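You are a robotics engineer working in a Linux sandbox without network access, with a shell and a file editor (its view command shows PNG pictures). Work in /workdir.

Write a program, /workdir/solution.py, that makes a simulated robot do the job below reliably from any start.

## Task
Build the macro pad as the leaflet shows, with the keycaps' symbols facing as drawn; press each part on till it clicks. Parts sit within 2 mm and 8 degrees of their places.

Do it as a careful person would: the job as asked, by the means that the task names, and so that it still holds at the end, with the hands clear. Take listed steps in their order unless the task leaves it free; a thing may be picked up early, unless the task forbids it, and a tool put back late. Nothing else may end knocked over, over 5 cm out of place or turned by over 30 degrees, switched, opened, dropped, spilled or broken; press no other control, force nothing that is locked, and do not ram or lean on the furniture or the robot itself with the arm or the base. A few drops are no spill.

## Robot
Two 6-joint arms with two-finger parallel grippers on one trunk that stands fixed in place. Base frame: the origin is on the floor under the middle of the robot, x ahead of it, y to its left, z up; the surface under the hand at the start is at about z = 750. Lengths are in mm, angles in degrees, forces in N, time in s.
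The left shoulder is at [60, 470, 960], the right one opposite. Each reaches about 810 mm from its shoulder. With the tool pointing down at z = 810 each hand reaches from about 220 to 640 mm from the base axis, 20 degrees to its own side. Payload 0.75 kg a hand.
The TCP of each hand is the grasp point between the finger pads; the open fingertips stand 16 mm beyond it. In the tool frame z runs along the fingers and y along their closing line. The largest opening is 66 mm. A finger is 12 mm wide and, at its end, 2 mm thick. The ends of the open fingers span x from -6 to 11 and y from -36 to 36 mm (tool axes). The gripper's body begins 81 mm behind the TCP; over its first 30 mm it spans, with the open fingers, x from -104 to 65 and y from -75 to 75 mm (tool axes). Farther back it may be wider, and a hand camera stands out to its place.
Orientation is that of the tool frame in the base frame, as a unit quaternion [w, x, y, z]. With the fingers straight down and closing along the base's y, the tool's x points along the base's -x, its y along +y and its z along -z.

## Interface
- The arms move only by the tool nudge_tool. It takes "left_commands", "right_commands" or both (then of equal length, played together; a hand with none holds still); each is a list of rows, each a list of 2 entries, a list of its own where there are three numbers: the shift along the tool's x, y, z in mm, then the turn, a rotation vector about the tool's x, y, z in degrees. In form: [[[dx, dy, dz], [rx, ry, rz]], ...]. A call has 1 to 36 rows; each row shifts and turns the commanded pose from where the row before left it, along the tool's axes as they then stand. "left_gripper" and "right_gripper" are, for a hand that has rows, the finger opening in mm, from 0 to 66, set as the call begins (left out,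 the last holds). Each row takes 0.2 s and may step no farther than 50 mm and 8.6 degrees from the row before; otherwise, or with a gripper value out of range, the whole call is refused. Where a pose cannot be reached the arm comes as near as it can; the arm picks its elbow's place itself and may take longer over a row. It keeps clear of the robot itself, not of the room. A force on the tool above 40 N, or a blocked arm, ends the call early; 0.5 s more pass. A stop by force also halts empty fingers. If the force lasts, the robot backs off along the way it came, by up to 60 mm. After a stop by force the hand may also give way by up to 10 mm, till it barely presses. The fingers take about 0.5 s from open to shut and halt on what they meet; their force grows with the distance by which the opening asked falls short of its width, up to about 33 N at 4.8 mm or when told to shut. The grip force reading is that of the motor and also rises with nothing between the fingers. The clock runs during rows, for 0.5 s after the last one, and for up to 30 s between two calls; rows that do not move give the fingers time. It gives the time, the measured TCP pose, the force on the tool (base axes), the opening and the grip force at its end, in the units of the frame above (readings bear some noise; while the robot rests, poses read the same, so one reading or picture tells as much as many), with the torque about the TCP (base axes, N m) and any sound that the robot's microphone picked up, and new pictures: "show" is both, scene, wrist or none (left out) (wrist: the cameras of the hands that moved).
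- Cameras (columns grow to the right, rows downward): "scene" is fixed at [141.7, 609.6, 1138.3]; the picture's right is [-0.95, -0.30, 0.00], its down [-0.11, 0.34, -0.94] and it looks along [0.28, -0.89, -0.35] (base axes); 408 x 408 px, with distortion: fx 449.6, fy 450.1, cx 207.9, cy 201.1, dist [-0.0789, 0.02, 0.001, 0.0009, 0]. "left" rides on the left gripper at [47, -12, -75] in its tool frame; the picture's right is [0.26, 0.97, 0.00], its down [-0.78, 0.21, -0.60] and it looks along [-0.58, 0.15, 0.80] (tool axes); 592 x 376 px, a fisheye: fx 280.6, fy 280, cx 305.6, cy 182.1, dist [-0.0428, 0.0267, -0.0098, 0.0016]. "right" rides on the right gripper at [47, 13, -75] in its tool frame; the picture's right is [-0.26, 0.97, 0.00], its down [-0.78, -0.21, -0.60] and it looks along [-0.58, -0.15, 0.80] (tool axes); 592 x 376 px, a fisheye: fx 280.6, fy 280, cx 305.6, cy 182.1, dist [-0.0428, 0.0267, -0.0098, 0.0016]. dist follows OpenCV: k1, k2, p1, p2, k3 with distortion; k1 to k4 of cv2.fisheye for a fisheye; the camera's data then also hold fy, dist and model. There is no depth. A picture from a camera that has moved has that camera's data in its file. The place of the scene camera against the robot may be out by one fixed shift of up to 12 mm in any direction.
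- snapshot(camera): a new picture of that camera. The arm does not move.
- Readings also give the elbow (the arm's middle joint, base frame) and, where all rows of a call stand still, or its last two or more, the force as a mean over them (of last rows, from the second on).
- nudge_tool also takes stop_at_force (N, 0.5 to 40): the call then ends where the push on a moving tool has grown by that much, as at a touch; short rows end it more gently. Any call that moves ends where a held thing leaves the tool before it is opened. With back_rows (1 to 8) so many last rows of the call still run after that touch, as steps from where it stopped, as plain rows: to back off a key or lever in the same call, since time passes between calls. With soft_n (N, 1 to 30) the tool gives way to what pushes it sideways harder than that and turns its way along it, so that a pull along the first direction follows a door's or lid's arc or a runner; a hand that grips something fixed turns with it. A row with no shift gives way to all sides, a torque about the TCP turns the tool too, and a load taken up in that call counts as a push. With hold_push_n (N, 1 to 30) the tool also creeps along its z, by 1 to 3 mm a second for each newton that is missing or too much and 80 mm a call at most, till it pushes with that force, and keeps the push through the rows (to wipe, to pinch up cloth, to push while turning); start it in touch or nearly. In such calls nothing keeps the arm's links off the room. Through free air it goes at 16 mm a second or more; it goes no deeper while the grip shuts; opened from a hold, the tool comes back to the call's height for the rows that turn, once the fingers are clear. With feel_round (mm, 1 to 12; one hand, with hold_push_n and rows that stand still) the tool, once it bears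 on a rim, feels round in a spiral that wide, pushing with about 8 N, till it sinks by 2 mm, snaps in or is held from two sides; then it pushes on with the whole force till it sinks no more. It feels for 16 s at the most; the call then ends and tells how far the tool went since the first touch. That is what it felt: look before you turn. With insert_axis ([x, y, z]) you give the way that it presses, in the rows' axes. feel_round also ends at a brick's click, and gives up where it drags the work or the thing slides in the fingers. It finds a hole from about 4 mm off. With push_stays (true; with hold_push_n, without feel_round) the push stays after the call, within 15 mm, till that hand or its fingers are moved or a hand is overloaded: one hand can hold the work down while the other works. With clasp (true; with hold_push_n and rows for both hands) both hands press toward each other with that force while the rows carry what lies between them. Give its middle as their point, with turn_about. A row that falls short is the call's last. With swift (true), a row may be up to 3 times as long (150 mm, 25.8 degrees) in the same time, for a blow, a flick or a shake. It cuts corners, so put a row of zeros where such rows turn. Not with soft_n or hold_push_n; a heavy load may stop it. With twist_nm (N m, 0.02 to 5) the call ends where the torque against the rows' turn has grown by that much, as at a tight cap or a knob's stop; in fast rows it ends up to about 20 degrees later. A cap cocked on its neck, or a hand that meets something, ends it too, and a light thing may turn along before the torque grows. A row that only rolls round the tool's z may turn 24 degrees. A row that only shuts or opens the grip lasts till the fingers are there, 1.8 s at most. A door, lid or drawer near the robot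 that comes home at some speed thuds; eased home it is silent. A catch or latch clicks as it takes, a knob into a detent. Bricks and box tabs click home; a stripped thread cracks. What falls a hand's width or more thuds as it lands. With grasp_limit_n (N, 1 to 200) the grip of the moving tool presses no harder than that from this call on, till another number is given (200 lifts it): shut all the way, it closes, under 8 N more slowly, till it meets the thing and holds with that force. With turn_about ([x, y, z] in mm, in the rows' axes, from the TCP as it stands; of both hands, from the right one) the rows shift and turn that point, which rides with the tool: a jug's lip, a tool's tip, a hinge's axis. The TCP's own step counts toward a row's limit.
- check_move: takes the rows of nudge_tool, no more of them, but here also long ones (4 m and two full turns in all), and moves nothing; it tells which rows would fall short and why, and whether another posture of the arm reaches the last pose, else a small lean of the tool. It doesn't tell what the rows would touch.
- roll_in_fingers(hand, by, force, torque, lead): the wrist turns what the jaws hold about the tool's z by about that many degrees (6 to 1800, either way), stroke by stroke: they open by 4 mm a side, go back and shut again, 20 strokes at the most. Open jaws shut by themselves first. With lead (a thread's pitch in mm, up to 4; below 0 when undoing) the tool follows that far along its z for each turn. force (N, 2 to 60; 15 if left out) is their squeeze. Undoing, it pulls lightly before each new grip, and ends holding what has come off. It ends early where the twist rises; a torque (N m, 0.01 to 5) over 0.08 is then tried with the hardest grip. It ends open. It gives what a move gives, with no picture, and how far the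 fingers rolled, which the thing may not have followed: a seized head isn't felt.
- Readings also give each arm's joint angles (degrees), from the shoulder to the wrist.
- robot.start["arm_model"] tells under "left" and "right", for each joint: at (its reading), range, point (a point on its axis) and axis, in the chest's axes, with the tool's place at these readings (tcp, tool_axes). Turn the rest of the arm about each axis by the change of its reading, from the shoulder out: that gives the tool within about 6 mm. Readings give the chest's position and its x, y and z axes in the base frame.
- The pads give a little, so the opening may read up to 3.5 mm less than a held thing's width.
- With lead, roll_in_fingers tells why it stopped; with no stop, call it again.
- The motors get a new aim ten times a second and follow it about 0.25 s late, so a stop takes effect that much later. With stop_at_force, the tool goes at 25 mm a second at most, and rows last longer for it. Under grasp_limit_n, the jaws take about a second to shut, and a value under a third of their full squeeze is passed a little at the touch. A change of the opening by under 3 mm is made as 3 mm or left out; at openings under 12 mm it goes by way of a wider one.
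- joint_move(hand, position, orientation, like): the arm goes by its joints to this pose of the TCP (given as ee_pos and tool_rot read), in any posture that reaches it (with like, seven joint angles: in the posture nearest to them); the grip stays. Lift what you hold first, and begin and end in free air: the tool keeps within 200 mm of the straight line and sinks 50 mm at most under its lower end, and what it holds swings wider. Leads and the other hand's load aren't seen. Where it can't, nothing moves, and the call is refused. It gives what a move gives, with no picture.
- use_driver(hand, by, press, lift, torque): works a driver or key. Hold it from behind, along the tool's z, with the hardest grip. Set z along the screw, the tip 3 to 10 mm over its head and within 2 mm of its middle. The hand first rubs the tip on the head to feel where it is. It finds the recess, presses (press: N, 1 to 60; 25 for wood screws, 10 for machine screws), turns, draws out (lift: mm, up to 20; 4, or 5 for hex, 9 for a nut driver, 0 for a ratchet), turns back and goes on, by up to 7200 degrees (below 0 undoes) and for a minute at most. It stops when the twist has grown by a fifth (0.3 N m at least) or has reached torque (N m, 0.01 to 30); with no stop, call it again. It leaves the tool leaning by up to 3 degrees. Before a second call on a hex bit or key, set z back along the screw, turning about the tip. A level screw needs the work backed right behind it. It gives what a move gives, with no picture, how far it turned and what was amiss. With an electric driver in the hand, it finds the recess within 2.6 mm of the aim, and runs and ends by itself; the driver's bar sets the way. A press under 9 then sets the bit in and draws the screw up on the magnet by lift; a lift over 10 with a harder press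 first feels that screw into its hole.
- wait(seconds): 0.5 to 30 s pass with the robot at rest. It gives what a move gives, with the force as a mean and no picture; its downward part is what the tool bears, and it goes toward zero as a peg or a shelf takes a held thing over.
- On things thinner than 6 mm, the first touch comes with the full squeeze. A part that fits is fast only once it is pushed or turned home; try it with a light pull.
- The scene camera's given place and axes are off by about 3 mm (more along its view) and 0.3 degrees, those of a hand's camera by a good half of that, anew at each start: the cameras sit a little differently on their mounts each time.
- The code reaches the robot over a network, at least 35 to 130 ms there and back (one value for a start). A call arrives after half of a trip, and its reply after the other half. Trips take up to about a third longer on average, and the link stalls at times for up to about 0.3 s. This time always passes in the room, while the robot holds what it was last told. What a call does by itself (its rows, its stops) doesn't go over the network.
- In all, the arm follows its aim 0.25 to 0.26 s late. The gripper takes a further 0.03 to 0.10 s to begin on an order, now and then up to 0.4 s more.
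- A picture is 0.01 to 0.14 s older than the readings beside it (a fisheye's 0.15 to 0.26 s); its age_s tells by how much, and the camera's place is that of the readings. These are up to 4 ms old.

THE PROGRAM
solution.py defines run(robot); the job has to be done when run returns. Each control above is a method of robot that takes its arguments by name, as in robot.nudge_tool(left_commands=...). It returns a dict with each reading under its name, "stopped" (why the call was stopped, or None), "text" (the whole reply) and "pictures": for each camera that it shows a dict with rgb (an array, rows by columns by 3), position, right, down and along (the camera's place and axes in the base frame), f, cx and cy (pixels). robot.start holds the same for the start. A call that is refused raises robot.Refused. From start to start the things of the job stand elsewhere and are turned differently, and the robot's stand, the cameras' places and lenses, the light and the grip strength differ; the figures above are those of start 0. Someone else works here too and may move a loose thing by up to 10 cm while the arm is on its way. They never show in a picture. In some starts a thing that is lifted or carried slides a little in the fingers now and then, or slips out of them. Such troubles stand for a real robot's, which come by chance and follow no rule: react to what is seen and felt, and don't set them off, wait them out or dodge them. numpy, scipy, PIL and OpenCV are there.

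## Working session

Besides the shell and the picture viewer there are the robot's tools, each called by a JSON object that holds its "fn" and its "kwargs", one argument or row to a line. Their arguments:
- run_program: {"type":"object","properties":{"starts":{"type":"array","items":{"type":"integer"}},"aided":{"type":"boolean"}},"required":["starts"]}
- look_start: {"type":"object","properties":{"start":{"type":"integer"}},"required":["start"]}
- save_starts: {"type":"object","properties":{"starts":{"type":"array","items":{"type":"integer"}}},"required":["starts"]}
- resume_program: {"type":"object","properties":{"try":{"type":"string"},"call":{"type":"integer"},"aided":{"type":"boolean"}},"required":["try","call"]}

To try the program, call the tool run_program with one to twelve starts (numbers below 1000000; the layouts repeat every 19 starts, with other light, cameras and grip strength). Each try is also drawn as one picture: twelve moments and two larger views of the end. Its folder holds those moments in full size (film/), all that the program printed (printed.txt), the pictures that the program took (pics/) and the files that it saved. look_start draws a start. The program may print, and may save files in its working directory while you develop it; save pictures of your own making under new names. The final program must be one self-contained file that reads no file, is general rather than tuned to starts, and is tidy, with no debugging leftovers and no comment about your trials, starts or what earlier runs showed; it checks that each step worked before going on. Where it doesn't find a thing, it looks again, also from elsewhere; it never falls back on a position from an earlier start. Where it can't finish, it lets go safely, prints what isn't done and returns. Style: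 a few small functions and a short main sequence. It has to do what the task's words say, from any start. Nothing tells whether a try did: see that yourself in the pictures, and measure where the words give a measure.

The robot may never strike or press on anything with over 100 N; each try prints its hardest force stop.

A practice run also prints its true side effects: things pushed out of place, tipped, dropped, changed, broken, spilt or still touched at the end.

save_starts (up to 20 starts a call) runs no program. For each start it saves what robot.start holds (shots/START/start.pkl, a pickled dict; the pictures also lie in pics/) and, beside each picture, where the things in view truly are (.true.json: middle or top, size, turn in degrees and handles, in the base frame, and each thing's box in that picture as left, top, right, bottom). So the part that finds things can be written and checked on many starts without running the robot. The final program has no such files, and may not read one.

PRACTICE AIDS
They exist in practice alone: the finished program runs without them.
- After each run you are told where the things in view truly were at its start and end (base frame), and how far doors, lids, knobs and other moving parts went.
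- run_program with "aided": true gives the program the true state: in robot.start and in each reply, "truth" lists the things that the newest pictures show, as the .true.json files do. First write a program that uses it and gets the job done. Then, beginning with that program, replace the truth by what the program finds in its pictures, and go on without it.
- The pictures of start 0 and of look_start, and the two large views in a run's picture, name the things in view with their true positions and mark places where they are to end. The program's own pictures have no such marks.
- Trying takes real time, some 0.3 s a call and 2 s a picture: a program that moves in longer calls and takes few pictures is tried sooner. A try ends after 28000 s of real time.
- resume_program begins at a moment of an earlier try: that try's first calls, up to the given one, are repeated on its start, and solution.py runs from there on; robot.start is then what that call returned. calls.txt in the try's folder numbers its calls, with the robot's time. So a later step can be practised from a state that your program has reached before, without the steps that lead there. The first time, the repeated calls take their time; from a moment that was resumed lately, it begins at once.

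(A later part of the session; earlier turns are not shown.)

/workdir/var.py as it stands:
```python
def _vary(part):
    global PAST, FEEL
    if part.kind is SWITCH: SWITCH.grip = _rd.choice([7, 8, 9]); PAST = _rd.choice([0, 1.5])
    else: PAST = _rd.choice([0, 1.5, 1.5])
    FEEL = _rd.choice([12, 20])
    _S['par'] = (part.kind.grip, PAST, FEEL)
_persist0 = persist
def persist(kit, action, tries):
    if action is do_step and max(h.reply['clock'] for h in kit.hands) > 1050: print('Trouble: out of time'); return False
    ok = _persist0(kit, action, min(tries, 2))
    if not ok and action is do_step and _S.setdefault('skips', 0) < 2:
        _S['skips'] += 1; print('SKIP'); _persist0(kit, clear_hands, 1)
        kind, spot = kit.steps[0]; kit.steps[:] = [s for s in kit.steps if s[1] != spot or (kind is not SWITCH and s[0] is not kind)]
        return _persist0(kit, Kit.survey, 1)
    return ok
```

```bash
cd /workdir && wc -l main.py dev.py var.py && sed -n 1,420p main.py
```

```text
 1007 main.py
   93 dev.py
   15 var.py
 1115 total
"""Builds the macro pad: switches, keycaps, display and knobs, in the leaflet's order.

Everything is found with the hand cameras, first by colour and then by fitting its edges.
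The same edge fit tells how far a hand truly is from its reading. Poses are 4 x 4 matrices in
the base frame; lengths are in mm and angles in degrees.
"""
import itertools
from dataclasses import dataclass

import cv2
import numpy as np
from numpy.linalg import inv, norm
from scipy.spatial import ConvexHull
from scipy.spatial.transform import Rotation


class Trouble(Exception):
    """A step did not work."""


# ---------------------------------------------------------------------------------- geometry

UP = np.array([0., 0, 1])
DOWN = np.diag([-1., 1, -1])


def rot(vector):
    return cv2.Rodrigues(np.radians(np.asarray(vector, float)))[0]


def pose(place=(0, 0, 0), axes=np.eye(3)):
    M = np.eye(4)
    M[:3, :3], M[:3, 3] = axes, place
    return M


def twist(six):
    return pose(six[:3], rot(six[3:]))


def apply(M, points):
    return np.asarray(points, float) @ M[:3, :3].T + M[:3, 3]


def shifted(M, by):
    return pose(M[:3, 3] + by, M[:3, :3])


def gap(A, B=np.eye(4)):
    """The shift and the turn that take pose B to pose A."""
    turn = Rotation.from_matrix(A[:3, :3] @ B[:3, :3].T).as_rotvec(degrees=True)
    return np.r_[A[:3, 3] - B[:3, 3], turn]


def distance(A, B):
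    return norm(gap(A, B) * [1, 1, 1, 2, 2, 2])


def nudged(M, six):
    return pose(M[:3, 3] + six[:3], rot(six[3:]) @ M[:3, :3])


def yaw_of(M):
    return np.degrees(np.arctan2(M[1, 0], M[0, 0]))


def upright(place, yaw):
    return pose(place, rot(yaw * UP))


def wrapped(angle, period=360):
    return (angle + period / 2) % period - period / 2


def box(length, width, z, corner=0., at=(0, 0)):
    """The outline of a level rectangle, with rounded corners if asked."""
    points = []
    for k, signs in enumerate([(1, 1), (-1, 1), (-1, -1), (1, -1)]):
        centre = at + np.multiply(signs, [length / 2 - corner, width / 2 - corner])
        for t in np.radians(90 * k + np.linspace(0, 90, 4 if corner else 1)):
            points.append([*(centre + corner * np.array([np.cos(t), np.sin(t)])), z])
    return np.array(points)


def circle(diameter, z, count=24):
    t = np.arange(count) * 2 * np.pi / count
    return np.c_[diameter / 2 * np.cos(t), diameter / 2 * np.sin(t), np.full(count, z)]


def sides(*outlines):
    return [pair for o in outlines for pair in zip(o, np.roll(o, -1, 0))]


# ------------------------------------------------------------------------------------ models

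class Shape:
    """A convex body with some sharp lines on it."""

    def __init__(self, solid, lines=(), silhouette=True):
        self.solid, self.silhouette = np.vstack(solid), silhouette
        self.lines = np.reshape(lines, (-1, 2, 3))
        self.planes = np.unique(ConvexHull(self.solid).equations.round(4), axis=0)
        self.middle = (self.solid.max(0) + self.solid.min(0)) / 2
        self.radius = norm(self.solid - self.middle, axis=1).max()

    def edges(self, eye):
        """The segments that show as edges from the eye."""
        if not self.silhouette:
            return self.lines
        rays, ahead = self.solid - eye, self.middle - eye
        across = np.cross(ahead, [1, .1, .01])
        flat = np.c_[rays @ across, rays @ np.cross(ahead, across) / norm(ahead)]
        flat *= 1000 / (rays @ ahead)[:, None]
        rim = cv2.convexHull(flat.astype(np.float32), returnPoints=False).ravel()
        return np.vstack([self.lines, sides(self.solid[rim])])

    def hides(self, eye, points, margin):
        outside = self.planes[:, :3] @ eye + self.planes[:, 3] - margin
        slope = (points - eye) @ self.planes[:, :3].T
        crossing = -outside / np.where(np.abs(slope) < 1e-9, 1e-9, slope)
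        enter = np.where(slope < 0, crossing, 0).max(1).clip(0)
        return enter < np.where(slope >= 0, crossing, 1).min(1).clip(None, 1)


@dataclass(eq=False)
class Kind:
    """How a thing looks and, for a part, how it is held and fitted. Its origin is at its foot."""
    name: str
    shape: Shape
    colour: tuple = ()      # hue, saturation and brightness, against the grey mat
    patches: tuple = ()     # where it has that colour
    contrast: float = .1    # how much they stand out at the least
    yaws: tuple = (0,)      # the turns to try in a search
    symmetry: float = 90    # the turn after which it is the same again; 0 if it is round
    rest: float = 0         # height of the foot over the mat while it lies ready
    grip: float = 0         # height of the fingertips over the foot
    width: float = 0        # the opening that holds it
    top: float = 0          # its height
    seat: float = 0         # height of the foot over the pad's top when it is home
    hover: float = 0        # height over that from which it is pressed on


@dataclass(eq=False)
class Thing:
    kind: Kind
    at: np.ndarray
    margin: float = .7

    @property
    def place(self):
        return self.at[:3, 3]


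def moved(things, move):
    return [Thing(t.kind, move @ t.at) for t in things]


def carry(things, move):
    for thing in things:
        thing.at = move @ thing.at


def keycap(name, colour, symmetry, *symbol):
    solid = [box(17.8, 17.8, 0, 2.2), box(17.2, 17.2, 4.8, 2.2), box(14.5, 14.5, 11.7, 2.2)]
    marks = [np.c_[np.array(s)[:, :2], np.full(len(s), 11.7)] for s in symbol]
    return Kind(name + ' keycap', Shape(solid, sides(*marks)), colour, [box(16, 16, 9)],
                yaws=(0, 30, -30), symmetry=symmetry, grip=2.5, width=16.5, top=11.7, seat=6, hover=7)


def arrows(way):
    return [[(3.7, way * y), (-3.7, way * y), (0, way * (y - 4.17))] for y in (4.17, 0)]


def knob(name, colour, diameter):
    top = circle(diameter, 15.7, 32)
    return Kind(name + ' knob', Shape([circle(diameter, 0), top], sides(top), False), colour, [top],
                symmetry=0, grip=4, width=diameter - .7, top=15.7, seat=2.2, hover=14)


PAD_HEIGHT = 17.8
HOLES = [(x, 23.5 + 19.05 * (k - 1.5)) for x in (6, -37) for k in range(4)]
SLOT = (42, 23.5)
SHAFTS = [(22, -47), (-29, -47)]
RAIL_Y, RAIL_WIDTH = 244, 12
RAILS = [box(230, RAIL_WIDTH, 13.5, at=(0, y)) for y in (RAIL_Y, -RAIL_Y)]
PLUS = [p for x, y in [(1, 1), (-1, 1), (-1, -1), (1, -1)]
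        for p in [(3.5 * x, .84 * y), (.84 * x, .84 * y), (.84 * x, 3.5 * y)][::x * y]]

BOARD = Kind('board', Shape([box(230, 500, -2), box(230, 500, -8)],
                            sides(*RAILS) + sides(box(230, 470, -2))[1::2], False),
             (33, .45, 1.8), RAILS, .04, range(-30, 31, 5))
PAD = Kind('pad', Shape([box(114, 150, -1.5, 5.7), box(114, 150, -15, 5.7)],
                        sides(box(114, 150, 0, 5.7), box(3.8, 13.1, 0, at=SLOT),
                              *[box(14.45, 14.45, 0, at=h) for h in HOLES]), False),
           (223, .38, .75), [box(114, 150, 0)], .1, range(-40, 41, 10), rest=PAD_HEIGHT)
SWITCH = Kind('switch', Shape([box(15.4, 15.4, 7.9), box(15.4, 15.4, 9.3), box(11.75, 11.75, 14.6)],
                              sides(box(6.4, 6.4, 14.6))),
              (5, .68, 1.5), [box(6.4, 6.4, 15)], yaws=(0, 30, -30),
              rest=1, grip=8, width=14.5, top=18, seat=-7.9, hover=7.5)
KEYCAPS = [  # in the order of HOLES: the back row, then the front row, each from the right
    keycap('green', (114, .54, 1.2), 360, [(3.3, 2.64), (-3.3, 2.64), (0, -4.23)]),
    keycap('yellow', (45, .74, 2.2), 180, *[box(6.1, 1.84, 0, at=(0, y)) for y in (1.75, -1.75)]),
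    keycap('orange', (23, .77, 2.1), 90, box(6.06, 6.06, 0)),
    keycap('red', (2, .75, 1.6), 90, circle(6.64, 0, 16)),
    keycap('white', (29, .1, 2.2), 90, PLUS),
    keycap('purple', (276, .51, 1.4), 180, box(2.15, 7.54, 0)),
    keycap('blue', (227, .58, 1.6), 360, *arrows(1)),
    keycap('teal', (173, .58, 1.4), 360, *arrows(-1))]
DISPLAY = Kind('display', Shape([box(15.8, 46, 16.3), box(15.8, 46, 6.3)],
                                sides(box(11.6, 39.8, 16.3), box(16, 46, 16.3)), False),
               (218, .08, .45), [box(14.8, 45, 16.3)], yaws=range(-90, 90, 15),
               symmetry=180, grip=10, width=15.8, top=16.3, seat=-6.3, hover=9)
KNOBS = [knob('small', (39, .68, 1.9), 19.2), knob('large', (28, .04, 2.3), 29.2)]
STEPS = ([(SWITCH, hole) for hole in HOLES[3::-1] + HOLES[:3:-1]] + list(zip(KEYCAPS, HOLES))
         + [(DISPLAY, SLOT)] + list(zip(KNOBS, SHAFTS)))

# A shut finger in the tool frame: its blade, its knuckle, and the edges that the camera sees.
TIP = np.array([-1.35, 0, 16.3])
BLADE = np.array([TIP, [8, 0, 16.4], [-1.35, 3, 16.3], [8, 3, 16.6],
                  [-27, 7, -56], [-27, 30, -56], [19, 5, -38], [19.3, 25.5, -38]])
KNUCKLE = np.array([[x, y, z] for y in (4.5, 40) for x, z in
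                    [(-27, -80), (-27, -56), (19, -36), (28, -42), (33, -54), (30, -80)]])
FINGER_LINES = np.array([[[-24.93, 6.41, -49.7], [-1.35, -.1, 16.3]], [[-1.35, -.1, 16.3], [8, 0, 16.4]],
                         [[8.07, 3, 16.6], [18.1, 23.08, -32.3]]])
FINGERS = [(way, Kind('finger', Shape([body * [1, way, 1]]))) for way in (1, -1) for body in (BLADE, KNUCKLE)]
WRIST, BRACKET = np.array([0, 0, -200]), np.array([-104, 0, -81])


# ------------------------------------------------------------------------------------ vision

NEAR, WIDE = (8, 5, 3, 2), (24, 16, 10, 7, 5, 3, 2)     # how far edges are sought, round by round, px
LEVEL = (3, 3, .01, .01, .01, 6)                        # the freedom of a thing that lies level
GOOD, FAIR = .8, .55                                    # shares of a model's edges that are found


def guesses(*offsets):
    """No offset, then each of these either way."""
    return [np.zeros(6)] + [way * np.array(o, float) for o in offsets for way in (1, -1)]


class View:
    """One picture of a hand camera, with the camera's pose and what the hand hides of it."""

    def __init__(self, picture, at, blockers=()):
        self.rgb, self.at, self.blockers = picture['rgb'].astype(np.float32) + 1, at, list(blockers)
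        self.focal = np.array([picture['f'], picture['fy']])
        self.centre = np.array([picture['cx'], picture['cy']])
        self.bend = [*picture['dist'][::-1], 1]
        light, tint = np.sqrt(self.rgb + 3).mean(2, keepdims=True), np.log(self.rgb + 30)
        self.tones = cv2.GaussianBlur(16 * light + 250 * (tint - tint.mean(2, keepdims=True)), (0, 0), .7)

    def project(self, points):
        p = apply(inv(self.at), points)
        radius = np.hypot(p[..., :1], p[..., 1:2]) + 1e-9
        angle = np.arctan2(radius, p[..., 2:])
        return self.centre + self.focal * p[..., :2] * angle * np.polyval(self.bend, angle ** 2) / radius

    def shows(self, points, covers):
        """Which points are in the picture and behind none of the covers."""
        uv, eye = self.project(points), self.at[:3, 3]
        shown = (uv > 4).all(1) & (uv < np.array(self.rgb.shape[1::-1]) - 5).all(1)
        shown &= norm(uv - self.centre, axis=1) < 270
        rays = (points - eye) / norm(points - eye, axis=1, keepdims=True)
        for cover in covers if shown.any() else ():
            shape = cover.kind.shape
            middle = apply(cover.at, shape.middle) - eye
            near = shown & (middle @ middle - (rays @ middle) ** 2 < (shape.radius + 2) ** 2)
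            if near.any():
                into = inv(cover.at)
                shown[near] = ~shape.hides(apply(into, eye), apply(into, points[near]), cover.margin)
        return shown

    def samples(self, things, covers):
        """Points along the visible edges of the things, and the edges' directions there."""
        found = [np.zeros((0, 6))]
        for thing in things:
            edges = apply(thing.at, thing.kind.shape.edges(apply(inv(thing.at), self.at[:3, 3])))
            pixels = norm(np.diff(self.project(edges), axis=1)[:, 0], axis=1)
            counts = np.maximum(pixels // 2.5, pixels > 1.2).clip(0, 150).astype(int)
            which = np.repeat(np.arange(len(edges)), counts)
            share = (np.arange(len(which)) - (counts.cumsum() - counts)[which] + .5) / counts[which]
            along = edges[which, 1] - edges[which, 0]
            points = edges[which, 0] + along * share[:, None]
            shown = self.shows(points, [t for t in things + covers if t is not thing])
            found.append(np.c_[points, along / norm(along, axis=1, keepdims=True)][shown])
        return np.hsplit(np.vstack(found), 2)

    def seek(self, uv, normals, reach):
        """How far along each normal the nearest clear edge lies, and how clear it is."""
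        steps = np.arange(-reach - 1.5, reach + 1.6, .5)
        line = uv[:, None] + steps[:, None] * normals[:, None]
        aside = normals[:, None, ::-1] * [1, -1]
        profile = sum(cv2.remap(self.tones, (line + k * aside).astype(np.float32), None, cv2.INTER_LINEAR)
                      for k in (-1, 0, 1)) / 3
        slope, steps = norm(profile[:, 2:] - profile[:, :-2], axis=2), steps[2:-2]
        peak = (slope[:, 1:-1] >= slope[:, :-2]) & (slope[:, 1:-1] > slope[:, 2:])
        score = peak * slope[:, 1:-1].clip(0, 25) ** .7 * np.exp(-.5 * (steps / (.6 * reach)) ** 2)
        rows, best = np.arange(len(uv)), score.argmax(1)
        a, b, c = (slope[rows, best + k] for k in range(3))
        offset = steps[best] + np.clip(.25 * (a - c) / np.minimum(a - 2 * b + c, -1e-6), -.5, .5)
        return offset, (peak[rows, best] & (b > 3)) * np.minimum(b / 12, 1)

    def align(self, things, covers, frame, freedom, reaches=NEAR, start=np.zeros(6), least=20):
        """Moves the things as one onto their edges in the picture. Freedom is how far they may well be
        off, along and about the frame's axes. Gives the share of edges that match, and the move."""
        def move(x):
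            return frame @ twist(x) @ inv(frame)

        def miss(x):
            return ((self.project(apply(move(x), points)) - uv) * normals).sum(1) - offset

        x, prior = start, np.diag(1 / np.square(freedom))
        for reach in reaches:
            points, along = self.samples(moved(things, move(x)), covers)
            if len(points) < least:
                return 0, np.eye(4)
            uv = self.project(points)
            normals = (self.project(points + .1 * along) - uv)[:, ::-1] * [1, -1]
            normals /= norm(normals, axis=1, keepdims=True) + 1e-9
            offset, clarity = self.seek(uv, normals, reach)
            points = apply(inv(move(x)), points)
            rest = miss(x)
            J = np.transpose([(miss(x + .01 * e) - rest) / .01 for e in np.eye(6)])
            for _ in range(4):
                weight = clarity ** 2 / (1 + (4 * rest / reach) ** 2) / (.5 + reach / 5) ** 2
                step = -np.linalg.solve(J.T @ (J * weight[:, None]) + prior, J.T @ (weight * rest) + prior @ x)
                x, rest = x + step, rest + J @ step
        return np.mean((np.abs(rest) < .7) & (clarity > 0)), move(x)

    def fit(self, things, covers, frame, freedom, starts):
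        """Aligns from one start after the other, and then from afar, till the match is good."""
        best = 0, np.eye(4)
        for reaches, start in [(NEAR, s) for s in starts] + [(WIDE, starts[0])]:
            result = self.align(things, covers, frame, freedom, reaches, start)
            best = result if result[0] > best[0] + .02 else best
            if best[0] > GOOD:
                break
        return best

    def grey(self, board=None):
        """The colour of the mat or, while that is not found, of the picture's middle tones."""
        if board:
            points = apply(board.at, np.mgrid[-100:101:8, -230:231:8, 0:1].reshape(3, -1).T)
            uv = self.project(points[self.shows(points, self.blockers)]).round().astype(int)
            if len(uv) > 30:
                return np.median(self.rgb[uv[:, 1], uv[:, 0]], axis=0)
        pixels = self.rgb[::4, ::4].reshape(-1, 3)
        low, high = np.percentile(pixels.sum(1), [55, 85])
        return np.median(pixels[(pixels.sum(1) >= low) & (pixels.sum(1) <= high)], axis=0)

    def candidates(self, kind, floor, board=None, cell=1.5, half=200):
        """Things of this kind wherever a patch of its colour and size stands out, the likeliest first."""
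        z = floor + kind.rest
        corner = self.at[:2, 3] + self.at[:2, 2] * (self.at[2, 3] - z) / 2 - cell * half
        xy = corner + cell * np.mgrid[:2 * half, :2 * half].transpose(1, 2, 0)
        uv = self.project(np.dstack([xy, np.full(xy.shape[:2], z + kind.patches[0][0, 2])]))
        flat = cv2.remap(self.rgb / self.grey(board), uv.astype(np.float32), None, cv2.INTER_LINEAR)
        hue, saturation, value = cv2.split(cv2.cvtColor(flat + 1e-3, cv2.COLOR_RGB2HSV))
        h, s, v = kind.colour
        alike = np.exp(-.5 * ((wrapped(hue - h) * s / 6) ** 2 + ((saturation - s) / .16) ** 2
                              + (np.log(value / v) / .45) ** 2))
        found = []
        for yaw in kind.yaws:
            score = cv2.filter2D(alike, -1, stencil(kind, yaw, cell), borderType=cv2.BORDER_CONSTANT)
            peaks = (score == cv2.dilate(score, np.ones((9, 9)))) & (score > kind.contrast)
            found += [(s, upright([*p, z], yaw)) for s, p in zip(score[peaks], xy[peaks])]
        return [Thing(kind, at) for _, at in sorted(found, key=lambda f: -f[0])]

    def best_of(self, group, places, covers, freedom, needed):
        """The pose of a large thing that matches best, if enough of it is in the picture."""
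        best = needed, None
        for at in places:
            trial = moved(group, at @ inv(group[0].at))
            match, move = self.align(trial, self.blockers + covers, at, freedom, WIDE, least=130)
            best = (match, move @ at) if match > best[0] else best
        return best[1]


def stencil(kind, yaw, cell):
    """A filter for the mean over the kind's patches less the mean over a band around them."""
    outlines = [(p @ rot(yaw * UP).T)[:, 1::-1] / cell for p in kind.patches]
    half = int(np.abs(outlines).max()) + 6
    inside = np.zeros((2 * half + 1,) * 2, np.uint8)
    cv2.fillPoly(inside, [(o + half).round().astype(np.int32) for o in outlines], 1)
    band = cv2.dilate(inside, np.ones((9, 9))) - cv2.dilate(inside, np.ones((3, 3)))
    return inside / inside.sum() - band / band.sum()


# ------------------------------------------------------------------------------------- hands

TABLE = 750                 # about
EASY, FARTHEST = 575, 588   # level distance from shoulder to wrist
FEEL, PRESS = 14, 33
CLEAR = 90                  # height of the TCP over the mat at which a hand may travel


class Hand:
    """One arm. It knows the pose it was told (aim) and how far it truly is from its reading (error)."""

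    def __init__(self, robot, side):
        self.robot, self.side, self.reply = robot, side, robot.start
        self.way = 1 if side == 'left' else -1
        self.shoulder = np.array([60, 470 * self.way])
        self.aim, self.error = self.read(), np.zeros(6)
        self.tracks = []                    # pairs of a true pose and its reading
        self.mount, self.mount_match = None, 0
        self.load, self.hold = None, None   # the part that it holds, and its pose in the tool frame
        self.lean, self.clicked = None, False

    def reading(self, name):
        return self.reply[f'{self.side}_{name}']

    def read(self):
        return pose(self.reading('ee_pos'), Rotation.from_quat(np.roll(self.reading('tool_rot'), -1)).as_matrix())

    def true(self):
        return nudged(self.read(), self.error)

    def as_read(self, tool):
        return pose(tool[:3, 3] - self.error[:3], rot(self.error[3:]).T @ tool[:3, :3])
```

```bash
cd /workdir && sed -n 420,1060p main.py
```

```text
        return pose(tool[:3, 3] - self.error[:3], rot(self.error[3:]).T @ tool[:3, :3])

    def slant(self, tilt=30, swing=0):
        """Tool axes with the jaws across the key rows, the wrist out to its side and the camera upright."""
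        return rot(self.way * swing * UP) @ rot([-self.way * tilt, 0, 0]) @ rot(self.way * 90 * UP) @ DOWN

    def outward(self):
        way = self.read()[:2, 3] - self.shoulder
        return np.r_[way / norm(way), 0]

    def stretch(self, tool, shifts=0):
        return norm(apply(tool, WRIST)[:2] + shifts - self.shoulder, axis=-1)

    def rows(self, aims):
        """The rows that lead through these aims, rounded as the robot rounds them."""
        rows = []
        for aim in aims:
            step = gap(inv(self.aim) @ aim)
            step = np.r_[step[:3].round(1), step[3:].round(2) * (norm(step[3:]) > .05)]
            rows.append([step[:3].tolist(), step[3:].tolist()])
            self.aim = self.aim @ twist(step)
        return rows

    def path(self, goals, stride):
        aims = [self.aim]
        for goal in goals:
            start, way = aims[-1], gap(goal, aims[-1])
            way[3:] *= norm(way[3:]) > .8   # a small turn shakes the wrist more than it helps
            count = int(np.ceil(max(norm(way[:3]) / stride, norm(way[3:]) / 7, 1)))
            aims += [nudged(start, way * (k + 1) / count) for k in range(count)]
        return aims[1:]

    def go(self, *tools, stride=30, opening=None):
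        aims = self.path([self.as_read(tool) for tool in tools], stride)
        aims += aims[-1:]
        for k in range(0, len(aims), 36):
            play({self: aims[k:k + 36]}, opening)

    def shift(self, by, stride=4):
        play({self: self.path([shifted(self.aim, by)], stride)})

    def grip(self, opening):
        play({self: [self.aim] * 3}, opening)

    def rise(self, to):
        """Takes up the slack of the joints and goes straight up till the TCP is truly about that high."""
        short = to - self.true()[2, 3]
        if short > 6:
            taut = pose(self.read()[:3, 3] + 2.5 * self.outward() + 4.5 * UP, self.aim[:3, :3])
            play({self: self.path([taut, shifted(taut, 6 * UP), shifted(taut, short * UP)], 8)})

    def travel(self, tool, floor, opening=None):
        """Goes over everything on the board to a pose above it."""
        def raised(end):
            return shifted(end, max(floor + CLEAR - end[2, 3], 0) * UP)

        self.rise(floor + CLEAR - 10)
        if self.tracks:
            self.error = gap(*min(self.tracks, key=lambda track: distance(track[0], raised(tool))))
        self.go(raised(nudged(self.aim, self.error)), raised(tool), opening=opening)

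    def park(self, floor):
        tool = pose([330, 340 * self.way, floor + 190], self.slant())
        if norm(gap(self.true(), tool)[:3]) > 50:
            self.travel(tool, floor)

    def settle(self, point, goal, tolerance):
        """Brings a point of the tool to the goal in small steps, against the joints' friction.
        Where it bears on something before, it takes that for the goal's height."""
        before = None
        for _ in range(22):
            over = max(apply(self.true(), point)[2] - goal[2], 0)
            if (self.read() - self.aim)[2, 3] > 11 + over / 3:
                self.error[2] -= over + 1
                self.shift(2 * self.outward() + 3 * UP)
            miss = goal - apply(self.true(), point)
            if (np.abs(miss) < tolerance).all():
                break
            if miss[2] < -2.5 or norm(miss[:2]) > 4:
                step, before = miss * [.7, .7, .6], None
            else:
                change = 0 if before is None else miss - before
                step, before = np.clip(.5 * miss + .7 * change, -.6, .6), miss
            self.shift(step)

    def feel_in(self):
        """Goes down with what it holds, and feels round with it till it sinks in. Tells whether it did."""
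        down = (-UP @ self.aim[:3, :3]).tolist()
        return play({self: [self.aim] * 3}, hold_push_n=FEEL, feel_round=3, insert_axis=down)['stopped']

    def press(self, force):
        """Pushes till the force reads that much. The soft arm pushes straight down if it aims inward too."""
        for _ in range(3):
            aims = self.path([shifted(self.aim, -30 * (UP + .55 * self.outward()))], 2.4)
            more = float(np.clip(force - self.reading('contact_force')[2], 1, 40))
            if play({self: aims}, stop_at_force=more)['stopped']:
                break

    def photograph(self):
        picture = play({self: [self.aim]}, show='wrist')['pictures'][self.side]
        if self.mount_match < .9 and not self.load and self.reading('opening') > 20:
            self.calibrate(picture)
        tool, half = self.true(), self.reading('opening') / 2
        blockers = [Thing(finger, tool @ pose([0, way * half, 0]), .5) for way, finger in FINGERS]
        if self.load:
            blockers.append(Thing(self.load.kind, tool @ self.hold, 1.5))
        return View(picture, tool @ self.mount, blockers)

    def calibrate(self, picture):
        """Finds where the camera sits on the hand from where it sees the fingers."""
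        axes = Rotation.from_matrix(np.transpose([picture[k] for k in ('right', 'down', 'along')]))
        given = inv(self.read()) @ pose(picture['position'], axes.as_matrix())
        lines = FINGER_LINES + [0, self.reading('opening') / 2, 0]
        lines = np.vstack([lines, lines * [1, -1, 1]])
        jaws = Thing(Kind('jaws', Shape(lines, lines, False)), np.eye(4))
        match, move = View(picture, given).align([jaws], [], pose(given[:3, 3]), [1.5] * 3 + [.12] * 3, WIDE)
        if match >= self.mount_match:
            self.mount, self.mount_match = inv(move) @ given, match

    def correct(self, view, move):
        """Takes into account that the hand and its view are truly off by this move."""
        true = move @ self.true()
        self.error = gap(true, self.read())
        self.tracks = [t for t in self.tracks if distance(t[0], true) > 25] + [(true, self.read())]
        carry([view] + view.blockers, move)

    def check_hold(self, view):
        """Measures how the part lies between the fingers, and gives how well that matches."""
        kind, tool = self.load.kind, self.true()
        part = Thing(kind, tool @ self.hold)
        pinch = pose(apply(part.at, kind.grip * UP), upright(0, yaw_of(part.at))[:3, :3])
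        match, move = view.fit([part], view.blockers[:len(FINGERS)], pinch, (.4, 1.5, .4, 6, 4, 2),
                               guesses([0, 0, 0, 10, 0, 0], [0, 0, 0, 0, 10, 0], [0, 2.5, 0, 0, 0, 0], [0, 0, 4, 0, 0, 0]))
        if match > FAIR:
            self.hold = inv(tool) @ move @ part.at
        return match


def play(plans, opening=None, **options):
    """One call that takes each of these hands through its aims."""
    touching = 'hold_push_n' in options or 'stop_at_force' in options
    for hand, aims in plans.items():
        options[hand.side + '_commands'] = hand.rows(aims)
        if opening is not None:
            options[hand.side + '_gripper'] = float(opening)
    reply = hand.robot.nudge_tool(**options)
    for hand in plans:
        hand.reply = reply
        hand.clicked |= 'snap' in reply['text']
        if reply['stopped']:
            hand.aim = hand.read()
    if reply['stopped'] and not touching:
        raise Trouble(f'a move was stopped ({reply["stopped"]})')
    return reply


# ---------------------------------------------------------------------------------- the kit

# Where a hand looks for the pad (x, y to its own side), and then, from the pad, for the rest.
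PAD_VIEWS = [(400, 160), (450, 40), (340, 40), (450, 280), (300, 280)]
PART_VIEWS = [[(-10, 60), (-60, 160), (25, 160)], [(25, 220), (-60, 220), (-100, 40), (70, 60), (-20, 120)]]


class Kit:
    """Where the board, the pad and the parts are, and what is done."""

    def __init__(self, robot):
        self.hands = [Hand(robot, 'right'), Hand(robot, 'left')]
        self.pad, self.board = Thing(PAD, pose((TABLE + 8 + PAD_HEIGHT) * UP)), None
        self.loose, self.fitted, self.steps = [], [], list(STEPS)
        self.slid = np.zeros(3)     # how far the hands have moved the board

    @property
    def floor(self):
        return self.pad.place[2] - PAD_HEIGHT

    @property
    def built(self):
        return [self.pad] + self.fitted

    @property
    def things(self):
        return self.built + self.loose + ([self.board] if self.board else [])

    def seat(self, kind, spot):
        return self.pad.at @ pose([*spot, kind.seat])

    def needed(self):
        """The kinds of the parts that should still lie about."""
        kinds = [kind for kind, _ in self.steps]
        return kinds[1:] if any(hand.load for hand in self.hands) else kinds

    def missing(self):
        kinds = self.needed()
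        for part in self.loose:
            kinds.remove(part.kind)
        return kinds

    def visit(self, hand, tool, opening=None):
        """Takes one hand to a pose over the board, with the other one out of its way."""
        for other in self.hands:
            if other is not hand:
                other.park(self.floor)
        hand.travel(tool, self.floor, None if hand.load else opening)

    def look_from(self, hand, place):
        """A picture from this place, or from as near to it as the arm reaches."""
        tool = pose(place, hand.slant())
        inward = np.r_[hand.shoulder - apply(tool, WRIST)[:2], 0]
        self.visit(hand, shifted(tool, inward * max(1 - EASY / norm(inward), 0)), 55)
        return hand.photograph()

    def register(self, hand, view, things, turn, rise=3):
        """Corrects the hand's pose by these things in its picture, if they match."""
        frame = pose(apply(hand.true(), 30 * UP))
        match, move = view.fit(things, view.blockers, frame, [4, 4, rise] + [turn] * 3, guesses())
        if match > FAIR:
            hand.correct(view, inv(move))
        return match > FAIR

    def look(self, hand, group):
        """Measures where a group of things lies against the hand."""
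        view, first = hand.photograph(), group[0]
        large, high = first is self.pad, hand.true()[2, 3] > self.floor + 65
        if first is self.board:
            self.register(hand, view, self.things, 3)
        else:   # one small part tells too little about the height
            self.register(hand, view, self.built + self.loose, .6, 1 if large or high else .01)
        covers = view.blockers + [t for t in self.things if t not in group]
        starts = guesses([3, 0, 0, 0, 0, 0], [0, 3, 0, 0, 0, 0])
        match, move = view.fit(group, covers, first.at, (3, 3, 1 if large else .01, .01, .01, 6), starts)
        if match < FAIR:
            raise Trouble(f'the {first.kind.name} is not where it was')
        level = pose((first.place - apply(move, first.place)) * UP)
        hand.correct(view, level)
        carry(group, level @ move)
        return view

    def survey(self):
        """Finds the pad, the board and all parts that are still to be fitted."""
        self.board, self.loose = None, []
        for hand in self.hands:
            hand.tracks = []
        self.find_pad()
        sightings, sure = [], False
        for views in PART_VIEWS:
            for hand, (x, y) in itertools.product(self.hands, views):
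                first = not hand.tracks
                if first or views is PART_VIEWS[0] or not sure:
                    view = self.look_from(hand, apply(self.pad.at, [x, y * hand.way, 115]))
                    if self.anchor(hand, view) if first else self.register(hand, view, self.things, 1.5):
                        sightings += self.sight(view)
                        sure = self.choose(sightings)
        if not self.board or not all(hand.tracks for hand in self.hands):
            raise Trouble('the board was not found')
        self.square_up()

    def pad_in(self, view):
        places = [t.at for t in view.candidates(PAD, self.floor)[:10]]
        return view.best_of(self.built, places, [], (10, 10, 10, 4, 4, 6), GOOD)

    def find_pad(self):
        for (x, y), hand in itertools.product(PAD_VIEWS, self.hands):
            at = self.pad_in(self.look_from(hand, [x, y * hand.way, TABLE + 215]))
            if at is not None:
                return carry(self.built, upright([*at[:2, 3], self.pad.place[2]], yaw_of(at)) @ inv(self.pad.at))
        raise Trouble('the pad was not found')

    def anchor(self, hand, view):
        """Ties a hand whose error is not known yet to the pad, if that is in the picture."""
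        at = self.pad_in(view)
        if at is not None:
            hand.correct(view, self.pad.at @ inv(at))
        return at is not None

    def find_board(self, view):
        """A rail alone leaves open where along it the board lies, so several places are tried."""
        rough = [t for t in view.candidates(BOARD, self.floor)
                 if (np.abs(apply(inv(t.at), self.pad.place)[:2]) < [130, 200]).all()]
        places = [t.at @ pose([x, 0, 0]) for t in rough[:3] for x in range(-60, 61, 20)]
        at = view.best_of(rough[:1], places, self.built, (10, 10, .01, .01, .01, 4), .92)
        return None if at is None else Thing(BOARD, at)

    def sight(self, view):
        """All in this picture that may be a part, each with its match."""
        self.board = self.board or self.find_board(view)
        sightings = []
        for kind in dict.fromkeys(self.needed() if self.board else ()):
            for part in list(filter(self.on_mat, view.candidates(kind, self.floor, self.board)))[:30]:
                match, move = view.align([part], view.blockers + self.built, part.at, LEVEL, least=30)
                carry([part], move)
                if match > FAIR and view.shows(apply(part.at, kind.shape.solid), view.blockers).mean() > .9:
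                    sightings.append((match, part))
        return sightings

    def choose(self, sightings):
        """Takes the best sightings for the parts, and tells whether all are found beyond doubt."""
        self.loose, worst = [], 0
        for match, part in sorted(sightings, key=lambda s: -s[0]):
            if part.kind in self.missing() and all(norm(t.place - part.place) > 13 for t in self.loose):
                self.loose.append(part)
                worst = match
        return self.board and not self.missing() and (worst > .72 or not self.loose)

    def on_mat(self, part):
        on_board, on_pad = (np.abs(apply(inv(t.at), part.place)[:2]) for t in (self.board, self.pad))
        return (on_board < [115, 238]).all() and (on_pad > [62, 80]).any()

    def square_up(self):
        """Turns and shifts all that was found so that, on the whole, the hands are where they read."""
        true, read = np.array([t for hand in self.hands for t in hand.tracks])[..., :3, 3].swapaxes(0, 1)
        a, b = ((p - p.mean(0)) @ [1, 1j, 0] for p in (true, read))
        move = upright(read.mean(0), np.angle(np.vdot(a, b), deg=True)) @ pose(-true.mean(0))
        carry(self.things, move)
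        for hand in self.hands:
            hand.tracks = [(move @ true, read) for true, read in hand.tracks]
            hand.error = gap(*hand.tracks[-1])


# ----------------------------------------------------------------------------------- the job

PAST = 3


def tool_for(kind, at, slant):
    """The tool's pose that holds a part at this pose, with the lower corner of the tips past its middle."""
    past = slant[:, 0] * [1, 1, 0]
    return at @ pose(kind.grip * UP + PAST * past / norm(past) - slant @ TIP, slant)


def squared(kit, part):
    """Of the poses in which the part is the same, the one that is turned least against the pad."""
    turn = yaw_of(inv(kit.pad.at) @ part.at)
    return part.at @ upright(0, (wrapped(turn, part.kind.symmetry) if part.kind.symmetry else 0) - turn)


def grasps(kit, part, spot, shifts=0):
    """Each way to move the part to its seat, as (stretch of the arm, hand, slant)."""
    kind = part.kind
    for hand in kit.hands:
        for slant in [hand.slant()] if kind.symmetry else [hand.slant(32, swing) for swing in (0, 20)]:
            take, put = (tool_for(kind, at, slant) for at in (squared(kit, part), kit.seat(kind, spot)))
            bracket = apply(inv(kit.pad.at) @ take, BRACKET)
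            if (np.abs(bracket[:2]) > [75, 95]).any() or bracket[2] > 30:
                yield np.maximum(hand.stretch(take, shifts), hand.stretch(put, shifts)), hand, slant


def pairs(kit):
    """The steps that are left, each with a loose part for it."""
    parts = sorted(kit.loose, key=lambda part: -norm(part.place - kit.pad.place))
    for kind, spot in kit.steps:
        part = next((p for p in parts if p.kind is kind), None)
        if part:
            parts.remove(part)
            yield part, spot


def bring_within_reach(kit):
    """Slides the board no farther than it takes for the arms to reach every part and its seat."""
    shifts = np.vstack([[0, 0], np.mgrid[-70:-9:5, -90:91:5].reshape(2, -1).T - kit.slid[:2]])
    worst = np.zeros(len(shifts))
    for part, spot in pairs(kit):
        worst = np.maximum(worst, np.min([g[0] for g in grasps(kit, part, spot, shifts)] or [worst], axis=0))
    best = np.argmin(norm(shifts, axis=1) + 10 * (worst - EASY).clip(0))
    if worst[0] > max(worst[best], EASY) + 7:
        slide_board(kit, np.r_[shifts[best], 0])


def straddle_rail(kit, hand):
    """Brings the open fingers round a free stretch of the rail on the hand's side."""
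    def room(spot):
        return min([norm(t.place - spot[:3, 3]) - t.kind.shape.radius for t in kit.loose] + [40])

    spot = max((kit.board.at @ pose([x, RAIL_Y * hand.way, 5]) for x in range(-70, 11, 5)), key=room)
    tool = spot @ pose(-DOWN @ TIP, DOWN)
    hand.travel(tool, kit.floor, RAIL_WIDTH + 16)
    kit.look(hand, [kit.board])
    hand.go(shifted(tool, 15 * UP), stride=10)
    hand.settle(TIP, spot[:3, 3], (3, 1, 1.5))


def drag(hands, by):
    """Moves the hands level and together, though they trail their aims. Gives how far they came."""
    starts = np.array([hand.read()[:3, 3] for hand in hands])
    for _ in range(5):
        done = ([hand.read()[:3, 3] for hand in hands] - starts) * [1, 1, 0]
        count = int(norm(by - done, axis=1).max() / 4 + .5)
        if count:
            play({hand: [shifted(hand.aim, way * (k + 1) / count) for k in range(count)]
                  for hand, way in zip(hands, by - done)})
    play({hand: [pose(hand.aim[:3, 3] + (hand.read() - hand.aim)[:3, 3] * [k, k, 0], hand.aim[:3, :3])
                 for k in (.25, .5, .75, 1)] for hand in hands})
    return ([hand.read()[:3, 3] for hand in hands] - starts).mean(0) * [1, 1, 0]


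def slide_board(kit, by):
    """Takes the board by both rails and slides it over the table."""
    try:
        for hand in kit.hands:
            straddle_rail(kit, hand)
        play({hand: [hand.aim] * 3 for hand in kit.hands}, 0)
        if any(abs(hand.reading('opening') - RAIL_WIDTH) > 4 for hand in kit.hands):
            raise Trouble('a rail of the board was missed')
        done = drag(kit.hands, by)
        carry(kit.things, pose(done))
        kit.slid += done
    finally:
        play({hand: [hand.aim] * 3 for hand in kit.hands}, RAIL_WIDTH + 16)
        for hand in kit.hands:
            hand.rise(kit.floor + CLEAR)


def close_in(kit, hand, part, slant, higher):
    """Brings the open fingers round the part."""
    def tool(height):
        return shifted(tool_for(part.kind, squared(kit, part), slant), height * UP)

    hand.go(tool(14), stride=10)
    for _ in range(4):
        kit.look(hand, [part])
        goal, tolerance = apply(tool(higher), TIP), np.array([.35, 1, .8])
        if (np.abs(goal - apply(hand.true(), TIP)) < 1.3 * tolerance).all():
            break
        hand.settle(TIP, goal, tolerance)


def pick(kit, part, spot):
    """Takes the part with the hand that reaches it and its seat best, and gives that hand."""
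    kind = part.kind
    stretch, hand, slant = min(grasps(kit, part, spot), key=lambda g: g[0], default=(np.inf, None, None))
    if stretch > FARTHEST:
        raise Trouble(f'the {kind.name} is out of reach')
    kit.visit(hand, tool_for(kind, squared(kit, part), slant), kind.width + 11)
    kit.look(hand, [part])
    higher = 0
    for _ in range(3):
        close_in(kit, hand, part, slant, higher)
        hand.hold = inv(hand.true()) @ squared(kit, part)
        hand.hold[1, 3] = 0
        hand.grip(0)
        wider = hand.reading('opening') - kind.width
        if abs(wider) < .8:
            kit.loose.remove(part)
            hand.load, hand.lean, hand.clicked = part, slant, False
            return hand
        hand.grip(kind.width + 11)
        higher += np.sign(wider)
    raise Trouble(f'the {kind.name} was not gripped')


def bring_over(kit, hand, at, hover, group):
    """Brings the held part just over that pose, looking at the things of the group on the way."""
    def tool(height):
        axes = at()[:3, :3] @ hand.lean
        return pose(at()[:3, 3] + (height + 2) * UP - axes @ apply(hand.hold, 2 * UP), axes)

    def look():
        if hand.check_hold(kit.look(hand, group)) < FAIR:
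            raise Trouble(f'the {hand.load.kind.name} does not lie right in the fingers')

    kit.visit(hand, tool(0))
    look()
    hand.go(tool(hover + 10), stride=10)
    for _ in range(4):
        look()
        foot = apply(hand.hold, 2 * UP)
        goal, tolerance = apply(tool(hover), foot), np.array([.5, .5, 1.2])
        if (np.abs(goal - apply(hand.true(), foot)) < 1.5 * tolerance).all():
            break
        hand.settle(foot, goal, tolerance)


def off_seat(kit, hand, spot):
    """Where the held part is from its seat."""
    return apply(inv(kit.seat(hand.load.kind, spot)) @ hand.true() @ hand.hold, 2 * UP) - 2 * UP


def let_go(hand):
    part, hand.load = hand.load, None
    hand.grip(part.kind.width + 10)


def press_top(kit, hand, kind, spot, height):
    """Presses with the shut fingers on a part that stands this high over its seat."""
    def top(over):
        return apply(kit.seat(kind, spot), (height + kind.top + over) * UP)

    for force in (PRESS, PRESS + 4):
        if not hand.clicked:
            hand.rise(top(10)[2] - (hand.true()[:3, :3] @ TIP)[2])
            hand.grip(0)
            kit.look(hand, kit.built)
            hand.settle(TIP, top(1), (1, 1, 1))
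            hand.press(force)


def press_home(kit, hand, spot):
    """Sets the held part on its seat, presses it on till it clicks, and lets go of it."""
    kind = hand.load.kind
    bring_over(kit, hand, lambda: kit.seat(kind, spot), kind.hover, kit.built)
    if not hand.feel_in() or not hand.clicked:
        sunk = off_seat(kit, hand, spot)[2] < kind.hover - 3.5
        hand.press(PRESS if sunk and not hand.clicked else 0)
    if hand.clicked:
        let_go(hand)
    elif hand.check_hold(kit.look(hand, kit.built)) > FAIR:
        *aside, height = off_seat(kit, hand, spot)
        if norm(aside) < 1.5 and height < kind.hover - 3.5:
            let_go(hand)
            press_top(kit, hand, kind, spot, max(height, 1))
    if hand.clicked:
        kit.fitted.append(Thing(kind, kit.seat(kind, spot)))
        kit.steps.pop(0)
    hand.rise(kit.floor + CLEAR - 10)
    if not hand.clicked:
        raise Trouble(f'the {kind.name} did not click')


def put_back(kit, hand):
    """Sets the held part down where it was taken."""
    part = hand.load
    tool = pose(part.place, squared(kit, part)[:3, :3] @ hand.lean)
    tool = shifted(tool, part.place - (tool @ hand.hold)[:3, 3])
    kit.visit(hand, tool)
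    hand.go(shifted(tool, 12 * UP), stride=10)
    hand.settle(hand.hold[:3, 3], part.place, (1, 1, 1))
    let_go(hand)
    hand.rise(kit.floor + CLEAR - 10)


def do_step(kit):
    kind, spot = kit.steps[0]
    hand = next((h for h in kit.hands if h.load), None)
    if not hand:
        if not any(part.kind is kind for part in kit.loose):
            raise Trouble(f'the {kind.name} was not found')
        bring_within_reach(kit)
        hand = pick(kit, *next(pairs(kit)))
    press_home(kit, hand, spot)


def recover(kit, failures):
    """Finds everything anew. A part that has failed twice in this grip is set down first."""
    for hand in kit.hands:
        hand.grip(0 if hand.load else None)
        if hand.load and hand.reading('opening') < hand.load.kind.width - 5:
            hand.load = None
        hand.rise(kit.floor + CLEAR - 10)
        if hand.load and failures % 2 == 0:
            put_back(kit, hand)
    kit.survey()


def persist(kit, action, tries):
    """Does the action, looking round anew after each mishap. Tells whether it got done."""
    for failures in range(tries):
        try:
            if failures:
                recover(kit, failures)
            action(kit)
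            return True
        except (Trouble, kit.hands[0].robot.Refused) as trouble:
            print('Trouble:', trouble)
    return False


def slide_back(kit):
    if norm(kit.slid) > 15:
        slide_board(kit, -kit.slid - [4, 0, 0])


def clear_hands(kit):
    for hand in kit.hands:
        if hand.load:
            put_back(kit, hand)
        hand.park(kit.floor)


def run(robot):
    kit = Kit(robot)
    if persist(kit, Kit.survey, 2):
        while kit.steps and persist(kit, do_step, 6):
            pass
        persist(kit, clear_hands, 2)
        persist(kit, slide_back, 3)
    persist(kit, clear_hands, 2)
    left = ', '.join(kind.name for kind, _ in kit.steps)
    print(f'Not fitted: {left}.' if left else 'The macro pad is built.')
```

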